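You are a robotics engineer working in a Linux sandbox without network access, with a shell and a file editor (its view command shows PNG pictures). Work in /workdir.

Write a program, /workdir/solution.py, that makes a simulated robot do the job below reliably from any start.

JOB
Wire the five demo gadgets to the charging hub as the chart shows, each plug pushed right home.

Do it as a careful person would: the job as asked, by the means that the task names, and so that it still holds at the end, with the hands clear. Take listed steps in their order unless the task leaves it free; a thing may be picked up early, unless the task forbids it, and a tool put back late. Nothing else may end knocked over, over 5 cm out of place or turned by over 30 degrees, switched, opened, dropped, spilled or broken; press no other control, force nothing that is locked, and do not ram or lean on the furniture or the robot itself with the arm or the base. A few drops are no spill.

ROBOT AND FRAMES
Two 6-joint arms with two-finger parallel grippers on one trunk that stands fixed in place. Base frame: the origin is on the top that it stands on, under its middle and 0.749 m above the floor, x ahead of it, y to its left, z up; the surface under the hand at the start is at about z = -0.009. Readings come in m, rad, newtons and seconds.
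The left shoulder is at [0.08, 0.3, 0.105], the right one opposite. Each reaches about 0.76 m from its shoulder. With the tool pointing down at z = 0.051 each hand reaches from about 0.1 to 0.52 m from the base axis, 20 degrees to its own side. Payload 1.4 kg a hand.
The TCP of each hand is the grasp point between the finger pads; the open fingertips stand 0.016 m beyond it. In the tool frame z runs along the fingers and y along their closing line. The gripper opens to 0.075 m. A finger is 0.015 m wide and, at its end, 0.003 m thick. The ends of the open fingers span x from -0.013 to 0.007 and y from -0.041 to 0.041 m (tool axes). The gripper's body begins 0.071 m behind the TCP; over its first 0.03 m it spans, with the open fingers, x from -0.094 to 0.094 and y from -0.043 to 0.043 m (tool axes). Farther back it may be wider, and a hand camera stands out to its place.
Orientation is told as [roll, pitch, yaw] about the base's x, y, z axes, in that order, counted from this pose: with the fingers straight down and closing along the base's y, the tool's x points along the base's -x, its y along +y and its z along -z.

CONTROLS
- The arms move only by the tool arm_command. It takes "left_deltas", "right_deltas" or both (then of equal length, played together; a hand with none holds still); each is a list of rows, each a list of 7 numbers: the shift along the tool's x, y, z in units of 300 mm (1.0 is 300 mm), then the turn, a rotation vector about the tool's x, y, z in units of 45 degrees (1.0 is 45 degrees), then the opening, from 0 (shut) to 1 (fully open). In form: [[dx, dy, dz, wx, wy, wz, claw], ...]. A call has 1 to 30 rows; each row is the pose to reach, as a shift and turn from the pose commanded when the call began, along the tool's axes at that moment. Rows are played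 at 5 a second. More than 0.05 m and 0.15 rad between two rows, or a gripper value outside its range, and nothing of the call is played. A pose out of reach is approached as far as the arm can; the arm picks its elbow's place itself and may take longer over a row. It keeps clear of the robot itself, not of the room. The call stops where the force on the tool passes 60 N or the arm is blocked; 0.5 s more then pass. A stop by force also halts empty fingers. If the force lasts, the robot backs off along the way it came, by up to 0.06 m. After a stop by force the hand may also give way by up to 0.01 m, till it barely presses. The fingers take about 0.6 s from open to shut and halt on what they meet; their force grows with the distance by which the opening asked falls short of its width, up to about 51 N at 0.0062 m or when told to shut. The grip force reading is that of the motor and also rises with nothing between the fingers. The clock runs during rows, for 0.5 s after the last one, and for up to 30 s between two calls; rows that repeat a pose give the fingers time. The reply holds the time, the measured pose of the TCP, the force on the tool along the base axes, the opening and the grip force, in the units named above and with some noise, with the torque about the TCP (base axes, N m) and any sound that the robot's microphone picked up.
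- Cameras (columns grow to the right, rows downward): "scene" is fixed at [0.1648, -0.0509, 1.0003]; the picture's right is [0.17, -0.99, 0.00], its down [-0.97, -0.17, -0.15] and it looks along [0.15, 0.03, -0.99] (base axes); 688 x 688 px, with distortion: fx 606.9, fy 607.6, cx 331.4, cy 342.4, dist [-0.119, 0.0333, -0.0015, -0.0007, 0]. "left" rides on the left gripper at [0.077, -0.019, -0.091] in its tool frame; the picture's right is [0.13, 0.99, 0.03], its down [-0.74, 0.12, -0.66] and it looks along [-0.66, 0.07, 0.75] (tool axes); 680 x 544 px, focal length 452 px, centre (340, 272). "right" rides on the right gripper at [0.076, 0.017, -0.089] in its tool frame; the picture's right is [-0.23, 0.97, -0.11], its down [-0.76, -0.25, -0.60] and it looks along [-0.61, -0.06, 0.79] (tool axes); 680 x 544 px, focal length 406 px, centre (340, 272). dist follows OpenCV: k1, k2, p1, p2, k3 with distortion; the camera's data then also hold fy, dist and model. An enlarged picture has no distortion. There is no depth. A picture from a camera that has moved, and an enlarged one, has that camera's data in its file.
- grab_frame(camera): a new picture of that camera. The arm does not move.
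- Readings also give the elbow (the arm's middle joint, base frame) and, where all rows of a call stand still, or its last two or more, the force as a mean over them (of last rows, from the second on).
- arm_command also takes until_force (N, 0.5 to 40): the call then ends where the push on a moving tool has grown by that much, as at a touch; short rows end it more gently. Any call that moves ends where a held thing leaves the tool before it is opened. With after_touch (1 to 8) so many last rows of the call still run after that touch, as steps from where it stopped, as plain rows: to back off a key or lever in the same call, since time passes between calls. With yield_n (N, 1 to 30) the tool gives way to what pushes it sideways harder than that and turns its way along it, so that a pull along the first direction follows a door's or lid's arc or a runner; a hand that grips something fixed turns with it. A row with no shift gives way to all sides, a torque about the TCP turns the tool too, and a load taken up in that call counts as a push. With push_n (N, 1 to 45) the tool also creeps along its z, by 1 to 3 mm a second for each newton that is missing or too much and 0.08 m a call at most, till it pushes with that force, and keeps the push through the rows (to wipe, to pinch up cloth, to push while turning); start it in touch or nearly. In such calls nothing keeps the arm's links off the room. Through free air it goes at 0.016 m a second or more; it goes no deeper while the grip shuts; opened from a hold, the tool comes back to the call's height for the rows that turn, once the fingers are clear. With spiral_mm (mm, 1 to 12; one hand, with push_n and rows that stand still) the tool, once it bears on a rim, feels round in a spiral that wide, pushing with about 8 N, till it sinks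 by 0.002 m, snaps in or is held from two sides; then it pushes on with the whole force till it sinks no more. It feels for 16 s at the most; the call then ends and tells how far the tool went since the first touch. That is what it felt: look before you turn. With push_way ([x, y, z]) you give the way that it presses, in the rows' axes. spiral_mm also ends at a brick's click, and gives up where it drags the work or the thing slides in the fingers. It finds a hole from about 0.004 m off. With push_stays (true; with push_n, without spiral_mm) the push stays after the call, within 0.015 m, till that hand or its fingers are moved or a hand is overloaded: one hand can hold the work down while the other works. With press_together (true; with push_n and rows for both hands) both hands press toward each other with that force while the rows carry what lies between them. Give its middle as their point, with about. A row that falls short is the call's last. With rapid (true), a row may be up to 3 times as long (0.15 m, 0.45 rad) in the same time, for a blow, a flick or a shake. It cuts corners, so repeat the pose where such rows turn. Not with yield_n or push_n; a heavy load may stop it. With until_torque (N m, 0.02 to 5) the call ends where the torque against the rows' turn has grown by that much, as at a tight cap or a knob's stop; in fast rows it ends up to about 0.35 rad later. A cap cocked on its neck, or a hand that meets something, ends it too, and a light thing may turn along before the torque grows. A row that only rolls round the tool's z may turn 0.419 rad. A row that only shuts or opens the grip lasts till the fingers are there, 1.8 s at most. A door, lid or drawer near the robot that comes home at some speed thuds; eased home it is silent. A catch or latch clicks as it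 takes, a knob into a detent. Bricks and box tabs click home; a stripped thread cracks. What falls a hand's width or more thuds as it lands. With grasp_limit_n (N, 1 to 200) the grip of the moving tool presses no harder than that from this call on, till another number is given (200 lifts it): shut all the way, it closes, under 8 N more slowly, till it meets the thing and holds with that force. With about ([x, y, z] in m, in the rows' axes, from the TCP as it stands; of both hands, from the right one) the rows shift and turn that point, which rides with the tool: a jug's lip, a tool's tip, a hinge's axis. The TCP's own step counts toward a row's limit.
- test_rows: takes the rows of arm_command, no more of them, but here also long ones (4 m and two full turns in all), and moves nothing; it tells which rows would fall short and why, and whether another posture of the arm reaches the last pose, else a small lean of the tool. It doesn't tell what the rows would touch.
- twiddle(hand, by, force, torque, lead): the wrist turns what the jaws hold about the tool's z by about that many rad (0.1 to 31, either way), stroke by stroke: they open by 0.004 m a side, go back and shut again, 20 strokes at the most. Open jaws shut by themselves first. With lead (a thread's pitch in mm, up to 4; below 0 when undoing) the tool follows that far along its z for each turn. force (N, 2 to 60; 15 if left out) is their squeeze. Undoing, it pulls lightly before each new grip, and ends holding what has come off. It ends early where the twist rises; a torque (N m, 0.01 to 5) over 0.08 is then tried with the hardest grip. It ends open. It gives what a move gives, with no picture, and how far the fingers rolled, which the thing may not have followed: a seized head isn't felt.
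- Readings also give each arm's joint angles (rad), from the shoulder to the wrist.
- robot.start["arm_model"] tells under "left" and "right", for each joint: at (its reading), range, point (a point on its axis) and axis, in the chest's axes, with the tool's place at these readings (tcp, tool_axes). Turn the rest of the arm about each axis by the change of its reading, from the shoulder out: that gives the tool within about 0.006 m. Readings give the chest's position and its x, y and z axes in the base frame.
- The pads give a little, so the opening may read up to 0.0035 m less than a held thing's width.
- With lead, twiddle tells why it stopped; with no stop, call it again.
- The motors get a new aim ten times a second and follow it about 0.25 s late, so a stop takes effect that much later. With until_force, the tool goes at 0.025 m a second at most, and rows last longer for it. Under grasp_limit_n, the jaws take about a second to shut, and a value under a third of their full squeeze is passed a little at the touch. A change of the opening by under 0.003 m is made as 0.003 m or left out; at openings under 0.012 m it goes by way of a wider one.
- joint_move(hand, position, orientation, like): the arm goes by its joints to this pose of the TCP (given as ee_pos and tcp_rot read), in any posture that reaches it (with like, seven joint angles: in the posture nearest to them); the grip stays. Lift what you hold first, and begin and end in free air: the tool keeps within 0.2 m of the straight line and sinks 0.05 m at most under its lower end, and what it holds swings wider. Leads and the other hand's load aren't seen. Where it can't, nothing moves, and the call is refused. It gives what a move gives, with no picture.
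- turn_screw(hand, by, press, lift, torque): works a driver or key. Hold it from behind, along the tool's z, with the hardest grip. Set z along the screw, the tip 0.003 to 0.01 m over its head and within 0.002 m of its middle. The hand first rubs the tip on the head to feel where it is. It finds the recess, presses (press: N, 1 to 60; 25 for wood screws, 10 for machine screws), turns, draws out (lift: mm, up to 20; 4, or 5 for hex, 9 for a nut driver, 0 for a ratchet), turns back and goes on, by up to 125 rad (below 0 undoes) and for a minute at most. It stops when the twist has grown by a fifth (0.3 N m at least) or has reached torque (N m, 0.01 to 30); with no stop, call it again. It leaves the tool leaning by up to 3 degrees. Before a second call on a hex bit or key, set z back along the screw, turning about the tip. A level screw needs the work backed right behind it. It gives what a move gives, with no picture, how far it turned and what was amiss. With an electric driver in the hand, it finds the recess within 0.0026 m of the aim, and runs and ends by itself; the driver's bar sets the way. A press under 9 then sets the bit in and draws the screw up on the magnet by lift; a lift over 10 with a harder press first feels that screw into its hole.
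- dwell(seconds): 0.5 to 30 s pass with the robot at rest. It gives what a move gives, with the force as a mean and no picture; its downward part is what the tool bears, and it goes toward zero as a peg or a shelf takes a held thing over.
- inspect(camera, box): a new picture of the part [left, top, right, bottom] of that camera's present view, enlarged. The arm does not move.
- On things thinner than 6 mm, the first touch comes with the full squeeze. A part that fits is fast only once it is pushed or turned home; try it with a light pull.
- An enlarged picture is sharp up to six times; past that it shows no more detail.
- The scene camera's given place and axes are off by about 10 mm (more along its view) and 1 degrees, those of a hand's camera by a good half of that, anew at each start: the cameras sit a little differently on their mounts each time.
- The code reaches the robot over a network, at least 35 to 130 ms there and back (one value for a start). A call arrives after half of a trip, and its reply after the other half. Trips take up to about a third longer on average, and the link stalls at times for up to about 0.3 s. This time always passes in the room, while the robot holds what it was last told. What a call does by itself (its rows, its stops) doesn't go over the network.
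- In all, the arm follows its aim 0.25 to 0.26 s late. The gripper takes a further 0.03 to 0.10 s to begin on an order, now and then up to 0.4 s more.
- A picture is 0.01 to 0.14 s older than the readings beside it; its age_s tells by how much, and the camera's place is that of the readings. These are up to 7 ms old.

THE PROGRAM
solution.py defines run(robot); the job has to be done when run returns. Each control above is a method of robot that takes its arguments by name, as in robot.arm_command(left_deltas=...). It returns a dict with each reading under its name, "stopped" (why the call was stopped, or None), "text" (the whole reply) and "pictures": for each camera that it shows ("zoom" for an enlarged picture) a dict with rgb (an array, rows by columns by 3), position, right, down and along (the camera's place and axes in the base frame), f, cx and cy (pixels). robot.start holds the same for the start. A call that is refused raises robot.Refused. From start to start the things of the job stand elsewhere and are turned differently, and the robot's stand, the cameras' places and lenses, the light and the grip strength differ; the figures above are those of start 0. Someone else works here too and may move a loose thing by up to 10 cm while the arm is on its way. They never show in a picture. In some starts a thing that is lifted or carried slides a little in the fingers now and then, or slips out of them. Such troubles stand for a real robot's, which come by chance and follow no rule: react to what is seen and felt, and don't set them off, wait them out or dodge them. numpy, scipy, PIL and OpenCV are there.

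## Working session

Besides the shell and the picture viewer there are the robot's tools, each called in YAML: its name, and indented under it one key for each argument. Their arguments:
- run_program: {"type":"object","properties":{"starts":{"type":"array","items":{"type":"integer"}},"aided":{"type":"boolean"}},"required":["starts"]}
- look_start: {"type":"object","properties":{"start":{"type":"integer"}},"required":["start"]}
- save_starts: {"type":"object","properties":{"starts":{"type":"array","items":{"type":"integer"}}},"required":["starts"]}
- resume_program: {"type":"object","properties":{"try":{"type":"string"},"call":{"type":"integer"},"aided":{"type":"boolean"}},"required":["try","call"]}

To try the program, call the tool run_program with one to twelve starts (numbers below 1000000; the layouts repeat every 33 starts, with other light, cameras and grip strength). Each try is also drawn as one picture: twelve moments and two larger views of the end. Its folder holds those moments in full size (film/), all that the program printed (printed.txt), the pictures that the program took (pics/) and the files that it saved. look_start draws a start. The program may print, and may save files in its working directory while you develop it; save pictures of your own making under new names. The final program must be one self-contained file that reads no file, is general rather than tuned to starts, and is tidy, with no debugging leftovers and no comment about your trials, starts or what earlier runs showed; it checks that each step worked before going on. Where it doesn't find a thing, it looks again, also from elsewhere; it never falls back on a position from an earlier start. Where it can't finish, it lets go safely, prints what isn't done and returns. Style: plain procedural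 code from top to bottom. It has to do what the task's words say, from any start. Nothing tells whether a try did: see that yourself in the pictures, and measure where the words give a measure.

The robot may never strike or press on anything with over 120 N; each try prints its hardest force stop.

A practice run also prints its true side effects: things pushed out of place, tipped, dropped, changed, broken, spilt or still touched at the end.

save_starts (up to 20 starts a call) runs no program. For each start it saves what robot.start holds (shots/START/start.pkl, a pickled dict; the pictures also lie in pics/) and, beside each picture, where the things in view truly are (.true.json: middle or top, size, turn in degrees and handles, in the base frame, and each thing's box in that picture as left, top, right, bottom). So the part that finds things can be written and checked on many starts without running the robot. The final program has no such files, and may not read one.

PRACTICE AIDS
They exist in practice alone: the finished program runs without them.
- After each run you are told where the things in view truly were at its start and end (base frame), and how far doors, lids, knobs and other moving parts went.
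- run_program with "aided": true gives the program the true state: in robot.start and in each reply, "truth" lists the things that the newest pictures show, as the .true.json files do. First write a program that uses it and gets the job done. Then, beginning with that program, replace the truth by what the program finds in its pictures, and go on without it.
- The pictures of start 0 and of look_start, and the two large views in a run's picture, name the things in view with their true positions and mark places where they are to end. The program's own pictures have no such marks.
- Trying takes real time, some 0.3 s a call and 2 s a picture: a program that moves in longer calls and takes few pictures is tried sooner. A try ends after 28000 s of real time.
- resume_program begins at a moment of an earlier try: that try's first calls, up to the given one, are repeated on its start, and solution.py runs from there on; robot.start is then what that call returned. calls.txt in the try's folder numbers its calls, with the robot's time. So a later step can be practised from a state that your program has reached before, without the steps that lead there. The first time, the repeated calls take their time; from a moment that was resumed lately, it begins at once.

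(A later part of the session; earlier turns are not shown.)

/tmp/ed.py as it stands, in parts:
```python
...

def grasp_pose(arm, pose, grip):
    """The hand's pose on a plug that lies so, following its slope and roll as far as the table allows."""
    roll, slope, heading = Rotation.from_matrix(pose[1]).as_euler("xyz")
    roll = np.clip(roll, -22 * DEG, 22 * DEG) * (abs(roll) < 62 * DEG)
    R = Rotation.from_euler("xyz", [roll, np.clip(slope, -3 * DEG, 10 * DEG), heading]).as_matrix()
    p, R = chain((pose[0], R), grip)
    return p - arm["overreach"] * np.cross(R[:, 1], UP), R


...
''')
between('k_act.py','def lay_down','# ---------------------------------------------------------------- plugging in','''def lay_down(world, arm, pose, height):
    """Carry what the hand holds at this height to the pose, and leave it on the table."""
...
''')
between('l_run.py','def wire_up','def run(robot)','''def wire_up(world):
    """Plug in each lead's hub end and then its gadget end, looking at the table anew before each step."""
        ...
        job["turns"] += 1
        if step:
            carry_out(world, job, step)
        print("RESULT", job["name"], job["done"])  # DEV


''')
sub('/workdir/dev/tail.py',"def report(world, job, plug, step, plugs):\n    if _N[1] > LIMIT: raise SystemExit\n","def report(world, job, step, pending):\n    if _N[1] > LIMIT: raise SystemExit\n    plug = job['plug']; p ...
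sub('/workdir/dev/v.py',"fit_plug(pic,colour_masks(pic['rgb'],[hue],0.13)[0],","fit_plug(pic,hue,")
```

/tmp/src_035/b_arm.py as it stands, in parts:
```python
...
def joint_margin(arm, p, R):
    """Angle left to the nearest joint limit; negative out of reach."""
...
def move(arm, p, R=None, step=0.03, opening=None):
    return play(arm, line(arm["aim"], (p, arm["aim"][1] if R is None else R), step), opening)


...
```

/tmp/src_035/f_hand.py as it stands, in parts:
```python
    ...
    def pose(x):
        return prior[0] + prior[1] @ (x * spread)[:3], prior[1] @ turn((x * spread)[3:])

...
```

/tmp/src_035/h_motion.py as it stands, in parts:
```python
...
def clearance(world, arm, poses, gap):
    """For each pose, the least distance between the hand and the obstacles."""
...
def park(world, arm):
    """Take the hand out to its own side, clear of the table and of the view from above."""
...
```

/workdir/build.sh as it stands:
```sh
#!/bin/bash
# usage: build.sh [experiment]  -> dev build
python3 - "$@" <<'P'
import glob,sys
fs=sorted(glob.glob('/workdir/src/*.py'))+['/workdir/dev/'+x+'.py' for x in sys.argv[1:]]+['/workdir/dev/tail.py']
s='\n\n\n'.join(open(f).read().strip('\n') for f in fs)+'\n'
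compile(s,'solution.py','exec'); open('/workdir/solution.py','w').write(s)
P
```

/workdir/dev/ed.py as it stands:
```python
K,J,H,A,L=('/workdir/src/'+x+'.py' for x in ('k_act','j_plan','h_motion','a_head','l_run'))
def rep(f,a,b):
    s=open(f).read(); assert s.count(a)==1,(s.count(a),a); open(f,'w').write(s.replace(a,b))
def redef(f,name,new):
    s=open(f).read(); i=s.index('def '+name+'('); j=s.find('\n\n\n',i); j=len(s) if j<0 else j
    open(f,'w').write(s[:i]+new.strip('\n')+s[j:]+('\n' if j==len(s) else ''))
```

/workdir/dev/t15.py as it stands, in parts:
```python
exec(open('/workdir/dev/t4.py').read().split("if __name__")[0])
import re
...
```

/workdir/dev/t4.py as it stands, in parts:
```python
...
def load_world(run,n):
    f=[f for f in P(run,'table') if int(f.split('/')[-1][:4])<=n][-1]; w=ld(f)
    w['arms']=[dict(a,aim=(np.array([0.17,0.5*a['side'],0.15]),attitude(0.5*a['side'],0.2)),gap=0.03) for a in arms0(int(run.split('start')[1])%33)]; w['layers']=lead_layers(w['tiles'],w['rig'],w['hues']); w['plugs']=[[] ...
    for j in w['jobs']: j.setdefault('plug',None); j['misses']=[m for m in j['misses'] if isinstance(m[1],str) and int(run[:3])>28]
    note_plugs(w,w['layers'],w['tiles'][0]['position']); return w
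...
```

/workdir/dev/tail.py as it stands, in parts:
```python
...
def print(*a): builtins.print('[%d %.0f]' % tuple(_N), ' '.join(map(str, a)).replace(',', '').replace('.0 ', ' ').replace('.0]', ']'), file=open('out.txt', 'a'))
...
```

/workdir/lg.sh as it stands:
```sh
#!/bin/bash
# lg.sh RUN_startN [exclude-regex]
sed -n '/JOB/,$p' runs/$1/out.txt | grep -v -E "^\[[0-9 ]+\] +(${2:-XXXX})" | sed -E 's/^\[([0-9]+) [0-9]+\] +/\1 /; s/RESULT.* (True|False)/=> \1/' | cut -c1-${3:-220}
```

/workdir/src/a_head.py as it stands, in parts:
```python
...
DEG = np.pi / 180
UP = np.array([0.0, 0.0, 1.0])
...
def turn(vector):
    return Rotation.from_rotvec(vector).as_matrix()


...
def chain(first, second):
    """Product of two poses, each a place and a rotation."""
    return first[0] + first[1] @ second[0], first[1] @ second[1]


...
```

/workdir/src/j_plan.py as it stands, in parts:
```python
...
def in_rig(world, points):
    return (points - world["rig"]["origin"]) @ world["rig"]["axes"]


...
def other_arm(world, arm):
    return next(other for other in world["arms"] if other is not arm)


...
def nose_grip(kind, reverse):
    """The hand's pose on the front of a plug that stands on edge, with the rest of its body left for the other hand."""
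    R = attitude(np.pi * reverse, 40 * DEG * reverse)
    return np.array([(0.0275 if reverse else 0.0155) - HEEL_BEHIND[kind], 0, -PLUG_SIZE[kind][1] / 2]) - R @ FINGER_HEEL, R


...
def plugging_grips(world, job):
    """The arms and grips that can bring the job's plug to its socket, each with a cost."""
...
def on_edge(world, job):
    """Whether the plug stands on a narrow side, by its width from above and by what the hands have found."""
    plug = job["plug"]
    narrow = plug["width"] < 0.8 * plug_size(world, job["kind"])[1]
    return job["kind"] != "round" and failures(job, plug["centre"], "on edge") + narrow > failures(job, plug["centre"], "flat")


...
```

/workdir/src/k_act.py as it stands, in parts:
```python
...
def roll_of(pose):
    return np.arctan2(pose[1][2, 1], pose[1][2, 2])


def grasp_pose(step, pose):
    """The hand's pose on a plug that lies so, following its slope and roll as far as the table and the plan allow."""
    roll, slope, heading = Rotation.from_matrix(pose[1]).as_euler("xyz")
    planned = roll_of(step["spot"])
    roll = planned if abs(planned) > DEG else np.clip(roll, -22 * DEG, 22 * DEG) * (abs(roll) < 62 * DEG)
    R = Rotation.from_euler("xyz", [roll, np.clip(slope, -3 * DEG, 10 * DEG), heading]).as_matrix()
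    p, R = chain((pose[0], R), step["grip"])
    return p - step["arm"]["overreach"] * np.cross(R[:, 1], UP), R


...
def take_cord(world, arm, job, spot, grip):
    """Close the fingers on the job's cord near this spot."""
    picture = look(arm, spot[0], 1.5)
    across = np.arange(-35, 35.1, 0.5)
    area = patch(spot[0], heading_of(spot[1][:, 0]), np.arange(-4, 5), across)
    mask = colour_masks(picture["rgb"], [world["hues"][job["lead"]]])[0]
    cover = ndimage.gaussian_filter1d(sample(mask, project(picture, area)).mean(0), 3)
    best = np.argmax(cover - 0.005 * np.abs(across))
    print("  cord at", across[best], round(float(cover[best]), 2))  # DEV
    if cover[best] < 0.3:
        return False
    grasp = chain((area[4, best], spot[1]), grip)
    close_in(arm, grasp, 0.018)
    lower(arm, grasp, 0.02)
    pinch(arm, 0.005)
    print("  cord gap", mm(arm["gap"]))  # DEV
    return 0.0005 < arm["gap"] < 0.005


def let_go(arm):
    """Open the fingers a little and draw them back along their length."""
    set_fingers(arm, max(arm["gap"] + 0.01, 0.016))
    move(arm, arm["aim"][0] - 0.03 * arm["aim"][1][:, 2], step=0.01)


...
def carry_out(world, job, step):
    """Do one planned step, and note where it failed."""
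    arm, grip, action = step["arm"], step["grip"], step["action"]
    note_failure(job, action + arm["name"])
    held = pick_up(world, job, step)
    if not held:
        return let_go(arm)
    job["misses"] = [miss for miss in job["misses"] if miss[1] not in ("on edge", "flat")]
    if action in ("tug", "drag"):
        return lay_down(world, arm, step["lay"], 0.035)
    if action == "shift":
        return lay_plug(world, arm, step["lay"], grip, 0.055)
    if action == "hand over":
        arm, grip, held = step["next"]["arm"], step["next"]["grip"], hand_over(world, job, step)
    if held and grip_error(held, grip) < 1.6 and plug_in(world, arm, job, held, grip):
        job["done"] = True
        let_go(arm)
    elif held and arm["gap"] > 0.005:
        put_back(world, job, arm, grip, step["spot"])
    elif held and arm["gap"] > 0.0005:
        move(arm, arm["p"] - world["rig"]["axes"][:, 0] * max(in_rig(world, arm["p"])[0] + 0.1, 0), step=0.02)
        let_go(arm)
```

```bash
cd /workdir && for r in 036_start2 037_start5; do sed -n '/hand over/,/RESULT/p' runs/$r/out.txt | cut -c1-200; done; python3 dev/v.py $(for r in 036_start2 037_start5; do echo $r; sed -n '/hand over/,/handed/p' runs/$r/out.txt | grep -E "spot|refit|held" | sed 's/^\[\([0-9]*\).*/\1/' | head -5; done) c5
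```

```text
[21 603] JOB blue small turn 2 ([189 -71] 34 10.9 1.67) truth ([191 -71 -1] 34 90) ('hand over' 'left' 0.27 [0 0 0] None)
[24 610]   spot [0 1 -2] [-77 1 1] 0.91 0
[27 613]   refit [0.2 -0.9 0.5] [-0.2 -0.2 -0.3] 0.9
[33 618]   lower [-0.5 -0.9 20.1] [20.1 15.2 9.5 3.6 2.1 2] [-0.2 0.1 2] 11.1
[34 620]   gap odd 8 -77.1
[39 628]   spot [-7 0 8] [1 0 4] 0.53 0
[42 630]   refit [6.5 -0.1 -1.5] [-1.7 5.8 -2.1] 0.71
[48 636]   lower [-2 -0.9 14.1] [14.1 13.5 11.6 6.8 1.1 -2.7] [0.4 0.6 -2.7] 0.7
[51 638]   held [-12.9 -0.1 -5] [-8 -41.2 2.5] 0.29 gap 12.2 1.0
[51 638]   handed True
[59 649]   lean [0.5 -0.9 1.6] [0.5 -0.9 1.6]
[60 649]   held [-8.7 0.6 -6] [-7.1 -39 -0.8] 0.33 gap 12.2 1.0
[61 649]   socket [-0.5 -3.3 -0.5] 1.0
[63 654]   sight [-1.2 -2 1.7] [0.2 -1 0.2]
[64 654]   close [-0 -1.6 -0.5] 0.75
[67 662]   poke [-0.5 0.7 1.6] [-0.3 -0.1 1.6] [-0.5 0.1 0.2]
[76 682] STOPPED ['(right hand): the arm was blocked; the commanded pose is now the measu'] [411 -131 69]
[78 683]   push stuck (2 3.8 -0.7 1.7) (2 1.6 0.3 0.1) (19 5.4 -1.5 2.5) (2 2 0.1 -0.0) (24 5.5 -1.5 2.5) (2 2.3 -0.2 0.2) (29 5.4 -1.3 2.5) (2 2.3 0.2 0.2) (35 1.1 0.8 0.3) (2 1.7 -0.1 0.1) ([424 -12
[80 685]   pulled 0.3
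[81 687]   pulled -3.3
[85 690]   lean [0.4 -0.8 1.3] [0.4 -0.8 1.5]
[86 690]   held [-8.6 1.5 -5.3] [-3.1 -36 -4.2] 0.29 gap 12.2 0.996
[87 690]   socket [-2.3 -3.9 -0.4] 1.0
[89 695]   sight [0.8 -3.1 -1.6] [0.1 -1 -0.7]
[90 695]   close [-0 -1.5 -0.2] 0.86
[96 709]   poke [0.3 -1 1.1] [0.4 -0.5 1.4] [0.6 -0.3 1.4] [0.7 -0.4 1.5] [0.7 -0.4 1.3] [0.7 -0.4 1.2]
[103 726] STOPPED ['(right hand): the arm was blocked; the commanded pose is now the measu'] [412 -131 68]
[105 729] STOPPED ['(right hand): the arm was blocked; the commanded pose is now the measu'] [413 -132 70]
[107 731]   push stuck (2 4.9 -0.7 3.0) (2 2.7 0.4 1.1) (19 6.2 -1 3.7) (2 2.7 0.5 1.1) (24 6.2 -1 3.6) (2 2.9 0.7 1.2) (29 1.6 1.8 1.1) (2 2.8 0.5 0.9) (35 2.1 1 1.0) (2 2.9 0.7 1.2) ([426 -128 59] 1
[109 733]   pulled 0.7
[110 734]   pulled -2.6
[114 738]   lean [0.4 -0.8 1.4] [0.4 -0.9 1.4]
[115 738]   held [-4.9 0.6 -6.4] [-2 -37.7 -4.3] 0.3 gap 12.2 0.995
[116 738]   socket [-2 -4.3 -0.6] 1.0
[121 750]   sight [-3 1.1 -6.6] [0.1 1.3 -3.2] [-0.3 -1.5 1.1] [0.4 1.3 -1.4] [-0.4 -0.6 -1.3]
[122 750]   close [-0 -0.7 -0.4] 0.8
[128 765]   poke [0.8 0.6 2] [1 0.3 1.8] [1 0.3 1.9] [1 0.3 1.6] [1.1 0.3 1.7] [1.1 0.5 1.6]
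[133 777] heard: snap
[134 778]   push home (2 5.8 -0.5 3.2) (2 3.5 0.3 1.5) (19 7.1 -0.6 4.0) (2 3.9 0.5 1.5) (24 9.9 -0.9 3.7) (2 6.7 0.2 1.0) 
[137 782] RESULT the gadget end of lead 4 True
[41 484] JOB blue small turn 2 ([208 -295] -84 9.4 1.6) truth ([193 -297 4] -86 90) ('hand over' 'right' 0.58 [0 0 0] None)
[44 489]   spot [2 2 0] [111 -0 -0] 0.9 0
[47 491]   refit [1.4 0.5 -0.1] [0.8 0.2 0.1] 0.8
[55 498]   lower [0.7 4.2 15] [15 15 10.6 3.8 2.1 2.1 2 1.9] [1.4 -0.1 1.9] 9.4
[56 499]   gap odd 7.4 111.1
[61 508]   spot [-2 1 -7] [0 7 1] 0.82 0
[64 509]   refit [0.4 -0.3 0.2] [-0.2 -2.2 -0.5] 0.82
[69 514]   lower [-0.6 -1.1 16.9] [16.9 11.5 3.6 0.7 -1.1] [-0.4 0.3 -1.1] 1.7
[72 516]   held [-11 -0.4 -4] [-0.7 -40 0.2] 0.46 gap 12.2 1.0
[72 516]   handed True
[80 527]   lean [-0.6 -0.2 0.2] [-0.6 -0.2 0.2]
[81 527]   held [-11.4 -0.4 -3.9] [-0.3 -38.4 0.2] 0.42 gap 11.8 0.999
[82 527]   socket [-6.3 -3.2 1] 1.0
[84 533]   sight [1.5 -4.5 5.5] [0.2 -0.4 0.4]
[85 533]   close [-0 1.4 0] 0.86
[89 542]   poke [0.5 -1.1 1] [0.4 -1 1] [-0.1 0.9 1.3] [-0.6 -0 -0.1]
[92 550] heard: snap
[93 551]   push home (2 5.6 1.8 0.9) (2 2.7 -0.3 -0.2) (19 9.9 3 1.3) (2 6.3 -0.1 0.0) 
[96 554] RESULT the gadget end of lead 4 True
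```

View /tmp/v.png

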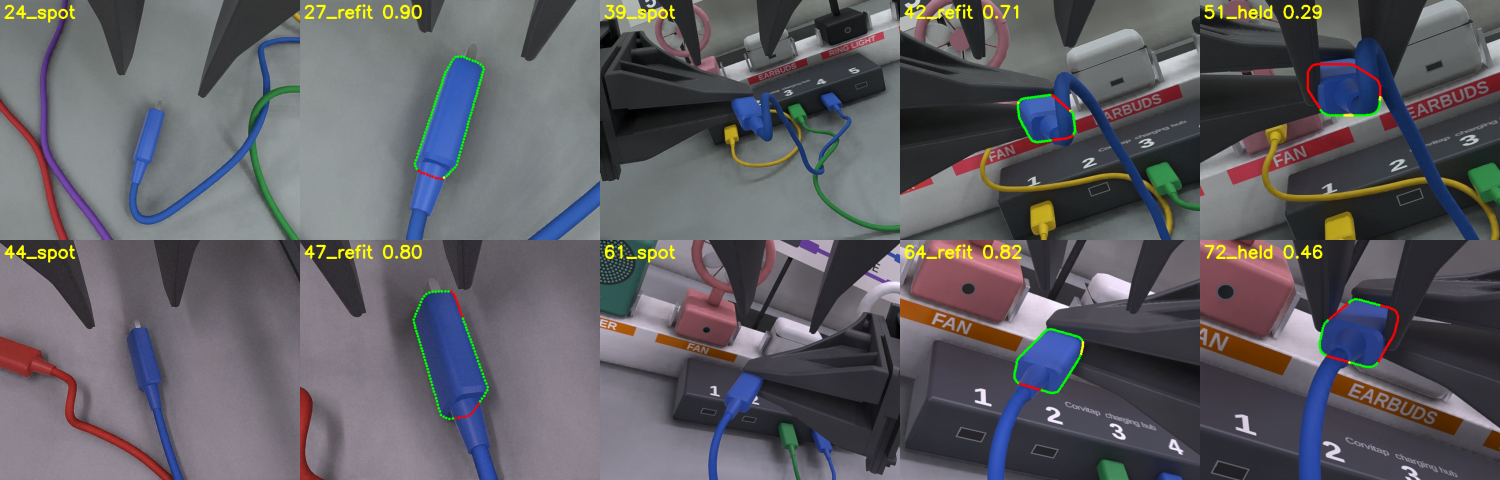

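```bash
cd /workdir && cat > /tmp/e.py <<'E'
exec(open('/workdir/dev/ed.py').read())
redef(J,'lifting_grips','''
def lifting_grips(world, job):
    """The plugging grips or, for a plug on edge, those of the other hand, which will hand it over.

    The better giver is the one on the side to which the cord bends: it turns that bend away from the taker's camera.
    """
    grips, plug = plugging_grips(world, job), job["plug"]
    if not on_edge(world, job):
        return grips
    bend = (plug["cord"][:12][-1] - plug["centre"]) @ turn(UP * plug["heading"])[:, 1]
    givers = [other_arm(world, arm) for arm in world["arms"] if any(arm is taker for _, taker, _ in grips)]
    return [(0.3 * reverse + 0.7 * (bend * arm["side"] < -0.012), arm, nose_grip(job["kind"], reverse))
            for arm in givers for reverse in (False, True)]
''')
E
python3 /tmp/e.py && ./build.sh xres
```

```text
(no output)
```

resume_program:
  try: "035_start32"
  call: 1276
  aided: true

```text
start 32: the program ran to its end; ended at 1568 s after 128 calls; force stops 0; side effects: none; picture: runs/038_start32/film.png
truly, at the start (base frame, m): yellow lead middle [0.275, 0.215, -0.007]; yellow large plug middle [0.218, 0.369, -0.006], turned 38.0 degrees; yellow round plug middle [0.295, 0.043, -0.004], turned -173.0 degrees; red lead middle [0.238, 0.115, -0.007]; red large plug middle [0.219, 0.282, -0.006], turned 3.0 degrees; red small plug middle [0.261, -0.053, -0.006], turned -168.0 degrees; green lead middle [0.286, 0.052, -0.007]; green large plug middle [0.254, 0.22, -0.006], turned 12.0 degrees; green round plug middle [0.318, -0.119, -0.004], turned -169.0 degrees; blue lead middle [0.235, -0.034, -0.008]; blue large plug middle [0.18, 0.127, -0.006], turned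 19.0 degrees; blue small plug middle [0.29, -0.196, -0.006], turned -161.0 degrees; purple lead middle [0.096, 0.068, -0.008]; purple large plug middle [0.16, 0.221, -0.006], turned -9.0 degrees; purple small plug middle [0.09, -0.086, -0.006], turned -152.0 degrees; camera module middle [0.426, -0.289, 0.004], turned -77.0 degrees
truly, at the end (base frame, m): yellow lead middle [0.25, 0.177, 0.013]; yellow large plug middle [0.279, 0.198, 0.008], turned -78.0 degrees; yellow round plug middle [0.33, 0.232, 0.057], turned -143.0 degrees; red lead middle [0.22, 0.243, 0.027]; red large plug middle [0.289, 0.158, 0.009], turned 103.0 degrees; red small plug middle [0.307, 0.334, 0.056], turned 102.0 degrees; green lead middle [0.26, 0.038, 0.019]; green large plug middle [0.298, 0.117, 0.01], turned -76.0 degrees; green round plug middle [0.378, 0.029, 0.057], turned -75.0 degrees; blue lead middle [0.264, 0.06, 0.018]; blue large plug middle [0.308, 0.078, 0.009], turned -77.0 degrees; blue small plug middle [0.356, 0.131, 0.056], turned -76.0 degrees; purple lead middle [0.281, -0.048, 0.022]; purple large plug middle [0.318, 0.037, 0.009], turned -76.0 degrees; purple small plug middle [0.404, -0.071, 0.055], turned -77.0 degrees; chassis middle [0.343, -0.452, 0.001], turned -83.0 degrees
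```

resume_program:
  try: "035_start24"
  call: 1155
  aided: true

```text
start 24: the program ran to its end; ended at 1481 s after 130 calls; force stops 1, the hardest at 65 N; side effects: none; picture: runs/039_start24/film.png
truly, at the start (base frame, m): yellow lead middle [0.22, 0.05, -0.007]; yellow large plug middle [0.267, 0.209, -0.005], turned -20.0 degrees; yellow round plug middle [0.206, -0.111, -0.004], turned 168.0 degrees; red lead middle [0.121, 0.013, -0.007]; red large plug middle [0.193, 0.148, -0.005], turned -46.0 degrees; red small plug middle [0.173, -0.121, -0.005], turned -133.0 degrees; green lead middle [0.345, -0.004, -0.006]; green large plug middle [0.427, 0.145, -0.005], turned -28.0 degrees; green round plug middle [0.268, -0.157, -0.003], turned 153.0 degrees; blue lead middle [0.292, -0.105, -0.006]; blue large plug middle [0.366, 0.048, -0.002], turned -24.0 degrees; blue small plug middle [0.213, -0.256, -0.005], turned 153.0 degrees; purple lead middle [0.361, 0.054, -0.006]; purple large plug middle [0.374, 0.224, -0.005], turned -5.0 degrees; purple small plug middle [0.345, -0.116, -0.005], turned 172.0 degrees; camera module middle [0.309, -0.436, 0.005], turned -102.0 degrees
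truly, at the end (base frame, m): yellow lead middle [0.347, 0.045, 0.023]; yellow large plug middle [0.383, 0.067, 0.009], turned -103.0 degrees; yellow round plug middle [0.447, 0.076, 0.056], turned -103.0 degrees; red lead middle [0.351, 0.136, 0.024]; red large plug middle [0.375, 0.026, 0.009], turned -102.0 degrees; red small plug middle [0.466, 0.178, 0.057], turned -101.0 degrees; green lead middle [0.299, -0.065, 0.038]; green large plug middle [0.367, -0.014, 0.009], turned 79.0 degrees; green round plug middle [0.405, -0.128, 0.057], turned 78.0 degrees; blue lead middle [0.36, -0.05, 0.019]; blue large plug middle [0.359, -0.054, 0.009], turned 78.0 degrees; blue small plug middle [0.422, -0.03, 0.056], turned -87.0 degrees; purple lead middle [0.303, -0.147, 0.029]; purple large plug middle [0.35, -0.094, 0.009], turned -100.0 degrees; purple small plug middle [0.379, -0.233, 0.056], turned -88.0 degrees; chassis middle [0.147, -0.545, 0.002], turned -105.0 degrees
```

```bash
cd /workdir && for r in 038_start32 039_start24; do ./lg.sh $r 'ORDER|lean|poke|sight|close|socket' 170; done; ./lg.sh 035_start5 'ORDER|lean|lower|refit' 200 | awk '($1>=320 && $1<=349) || ($1>=499 && $1<=570)'
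```

```text
6 JOB red small turn 1 ([216 111] 14 12.8 1.7) truth ([212 104 -4] -165 90) ('plug in' 'left' 0.93 [0 -43 0] None)
9 spot [5 -1 -0] [-30 0 1] 0.89 0.71
12 refit [-0.9 -0.3 0] [-0.1 -0.3 -0.1] 0.88
18 lower [0.4 -0.4 18.5] [18.5 12.5 6.7 2 1.8 1.6] [0.1 0.4 1.6] 8.3
22 held [-8.7 1.6 -5.9] [15.7 -43.7 -5.7] 0.53 gap 12.4 0.994
22 TIGHT ROUTE [55.6 54.9 54.9 56.9 56.9]
26 STOPPED ["(row 12: the arm would meet the robot's body; short by 0.024 m and 0.0"] [256 313 96]
28 held [-8.7 1.6 -5.8] [15.6 -43.6 -5.9] 0.54 gap 12.4 0.994
36 push missed (2 1.2 0.3 1.1) (2 0.1 0.7 0.1) 
38 TIGHT ROUTE [53.2 55.2 55.2 57.2 57.2]
42 GOT CLEAR
42 TIGHT ROUTE [53.2 55.2 55.2 57.2 57.2]
45 STOPPED ["(row 3: the arm would meet the robot's body; short by 0.012 m and 0 "] [274 343 98]
47 held [-9.9 1.7 -5.6] [17.6 -37.5 -6.1] 0.48 gap 12.4 0.994
54 heard: snap
55 push home (2 4.8 -1.9 1.3) (2 3.2 -0.4 -0.1) (19 8.5 -2.4 2.0) (2 6.4 -0.7 0.1) 
58 => True
69 JOB red large turn 1 ([202 93] -62 9.8 1.56) truth ([202 86 -1] -94 88) ('hand over' 'right' 1.03 [62 -0 169] None)
73 spot [-1 -1 7] [85 4 -2] 0.72 0
76 refit [3.2 2.3 -1.8] [-1.3 1.3 -0.4] 0.52
82 lower [-2 -1.1 16.6] [16.6 15.4 13.3 6.6 2.5 -0.4] [0.5 0.8 -0.4] 4.8
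83 gap odd 3 85.3
88 spot [3 2 2] [-2 -1 0] 0.91 0
91 refit [-1.5 1 1.7] [0.6 0.4 0.5] 0.9
97 lower [-2.3 -0.2 14.6] [14.6 14.1 10.1 3.6 0.2 -3.4] [-0.6 0.4 -3.4] -1.3
100 held [-7 -0.2 -6.8] [0.2 -35.5 0.3] 0.5 gap 14.4 0.956
100 handed True
110 held [-6.3 -0.1 -6.9] [-0 -35.7 0.2] 0.52 gap 14.4 0.956
119 heard: snap
120 push home (2 9.8 -0.7 1.7) (2 8.3 -0.2 -0.0) 
123 => True
16 JOB green large turn 1 ([195 -11] -142 10.2 1.47) truth ([194 -9 0] 60 100) ('hand over' 'left' 1.11 [0 0 0] None)
20 spot [6 -2 6] [66 -9 5] 0.91 0.84
23 refit [0.1 1.3 -0.8] [0.5 -0.4 0.7] 0.92
28 lower [0 1 13.4] [13.4 12.9 6.5 2 -0.9] [0.1 -0.5 -0.9] 3.4
29 gap odd 3.1 66.4
34 spot [1 -3 2] [1 0 9] 0.9 0.55
37 refit [0.2 0.5 -0.1] [-0.4 0.3 -0.1] 0.89
42 lower [-1.2 -0.3 16.4] [16.4 10.5 3.5 0.2 -0.9] [0.6 0.4 -0.9] -3.1
45 held [-6.5 -0.1 -3] [-0.5 -35.7 0.5] 0.49 gap 14.1 0.941
45 handed True
54 held [-6.1 -0.2 -3.1] [-0.8 -35.3 0.1] 0.5 gap 14.1 0.942
59 held [-6 -0.2 -3.2] [-0.7 -35.8 0.4] 0.48 gap 14.1 0.942
64 held [-5.9 -0.2 -3.2] [-0.7 -35.6 0.1] 0.49 gap 14.1 0.943
69 held [-6.5 -0.1 -3] [-1 -35.8 0.4] 0.49 gap 14.1 0.943
83 heard: snap
84 push home (2 8.1 0.2 1.1) (2 5.5 -0.6 0.4) (19 12.4 0.7 1.2) (2 8.8 -0.3 0.0) 
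87 => True
92 JOB green round turn 0 ([123 -56] -128 10.2 1.47) truth ([122 -53 -4] 52 90) ('plug in' 'left' 0.74 [0 -40 0] None)
96 spot [6 -2 4] [-0 -4 -0] 0.87 0
99 refit [-3.5 1.2 2] [-1 2.3 0.3] 0.88
106 lower [-3.2 2 16] [16 19.8 17.6 11.3 6 1.7 -1.9] [0.2 0.1 -1.9] 3.1
109 held [-6.6 0.1 -8.3] [0.1 -40.9 0.4] 0.4 gap 9.8 0.963
113 held [-7.4 -0 -8.1] [-0.6 -40.7 0.6] 0.41 gap 9.8 0.964
122 heard: snap
123 push home (2 12.3 2.6 0.5) (2 9.5 0.5 -0.6) 
126 => True
323 held [-6.4 0 -9.3] [0 -40.2 -0.4] 0.52 gap 10.7 1.037
327 held [-6.2 0 -9.3] [0.3 -40.2 -0.4] 0.51 gap 10.4 1.037
328 socket [-5.2 -0.1 0.2] 0.91
331 sight [-4 -0.5 -1.5] [0 -1 2] [-0.2 0 0.9]
332 close [0 0.6 -0] 0.9
333 poke [0.6 -0.3 0.3]
340 heard: snap
340 STOPPED ['(right hand): the arm was blocked; the commanded pose is now the measu'] [371 -169 71]
341 push home (2 5.4 1.5 1.3) (2 4.1 -0.2 0.1) (19 7 1.8 2.0) (2 5.1 -0.1 0.2) (24 9.3 1.5 2.1) (2 7.5 -0.1 0.2) (29 8.7 0.8 0.2) (2 9.9 -0.1 0.5) 
344 => True
349 JOB blue large turn 0 ([199 62] 87 15.3 1.7) truth ([191 54 2] 87 90) ('plug in' 'right' 0 [0 -36 0] None)
499 JOB blue small turn 4 ([224 99] 96 13.2 1.66) truth ([215 88 8] -92 62) ('plug in' 'right' 0 [0 -43 0] None)
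502 spot [0 4 8] [3 27 -6] 0.84 0
514 held [-12.4 0.5 -12.2] [-0.4 -63.6 -0.1] 0.57 gap 12.2 1.001
536 held [-9.2 -1.5 -13.3] [0.4 -70.1 3.9] 0.42 gap 12.2 1.001
555 gap 4.8
559 => False
564 JOB blue small turn 5 ([232 96] 92 13.1 1.67) truth ([223 85 8] -97 62) ('plug in' 'right' 0.8 [0 -43 0] None)
567 spot [-1 3 9] [3 28 -7] 0.85 0
```

```bash
cd /workdir && grep -l Traceback runs/03*/out.txt; cat > /tmp/e.py <<'E'
exec(open('/workdir/dev/ed.py').read())
redef(K,'grasp_pose','''
def grasp_pose(world, step, pose):
    """The hand's pose on a plug that lies so, following its slope and roll as far as the room and the plan allow."""
    arm, planned = step["arm"], roll_of(step["spot"])
    roll, slope, heading = Rotation.from_matrix(pose[1]).as_euler("xyz")
    roll = planned if abs(planned) > DEG else np.clip(roll, -22 * DEG, 22 * DEG) * (abs(roll) < 62 * DEG)
    for steepest in (35, 22, 10) if step["action"] == "plug in" else (10,):
        R = Rotation.from_euler("xyz", [roll, np.clip(slope, -3 * DEG, steepest * DEG), heading]).as_matrix()
        p, R = chain((pose[0], R), step["grip"])
        if joint_margin(arm, p, R) > 0.05 and clearance(world, arm, [(p, R)], 0.022)[0] > 0:
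            break
    return p - arm["overreach"] * np.cross(R[:, 1], UP), R
''')
s=open(K).read().replace('grasp_pose(step, pose)','grasp_pose(world, step, pose)'); open(K,'w').write(s)
rep(K,'''    return 0.0005 < arm["gap"] < 0.005
''','''    return arm["gap"] < 0.005
''')
rep(K,'''(abs(roll) < 62 * DEG)
''','''(abs(roll) < 45 * DEG)
''')
rep(L,'''def wire_up(world):''','''def empty_hands(world):
    """Leave whatever the hands hold on the table in front of the hub."""
    for arm in sorted(world["arms"], key=lambda arm: -arm["opening"]):
        if arm["opening"] == 0 and other_arm(world, arm)["opening"] == 0:
            let_go(arm)
        elif arm["opening"] == 0:
            back_off(world, arm)
            lay_down(world, arm, (np.r_[arm["p"][:2], world["table"] + 0.016], arm["aim"][1]), 0.035)
        park(world, arm)


def wire_up(world):''')
rep(L,'''        if step:
            carry_out(world, job, step)
''','''        try:
            if step:
                carry_out(world, job, step)
        except (world["robot"].Refused, ValueError, cv2.error) as trouble:
            print(f"Broke off a step for {job['name']}: {trouble}")
            print(traceback.format_exc())  # DEV
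            empty_hands(world)
''')
rep(K,'''        move(arm, arm["p"] - world["rig"]["axes"][:, 0] * max(in_rig(world, arm["p"])[0] + 0.1, 0), step=0.02)
''','''        back_off(world, arm)
''')
rep(K,'''def lay_down(world, arm, pose, height):''','''def back_off(world, arm):
    """Draw the hand straight back from the sockets."""
    move(arm, arm["p"] - world["rig"]["axes"][:, 0] * max(in_rig(world, arm["p"])[0] + 0.1, 0), step=0.02)


def lay_down(world, arm, pose, height):''')
rep('/workdir/dev/t4.py',"; w['layers']=lead_layers","; [a.update(h,camera=h['mount']) for a,h in zip(w['arms'],w.get('hands',[]))]; w['layers']=lead_layers")
E
python3 /tmp/e.py; cat dev/brief.py; ./build.sh; timeout 500 python3 dev/mock.py 1 2>&1 | tail -3; cp -r src /tmp/src_040
```

```text
"""brief.py RUN.. : one token per step"""
import re,sys,subprocess
for run in sys.argv[1:]:
    out=subprocess.run(['python3','/workdir/dev/sum.py',run],capture_output=True,text=True).stdout.splitlines()[1:]
    s=''; last=None
    for l in out:
        w=l.split(); name=w[1][0]+w[2][0].upper()
        ev=[x for x in w[5:-1] if not re.match(r'h-?\d|\||HOME|spot0.[67]|refit0.[56]',x)]
        ev=[re.sub(r'MISSED\d+','m',x) for x in ev]; n=sum(x=='|' for x in w)
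        s+=(f' | {w[0]} {name}' if name!=last else '')+f' {w[3][0]}{w[4][0]}'+('('+','.join(ev)+')' if ev else '')+('+' if w[-1]=='T' else ''); last=name
    print(run[4:],s)
     87 RESULT False
      6 RESULT True
      1 TIGHT 50.3]
```

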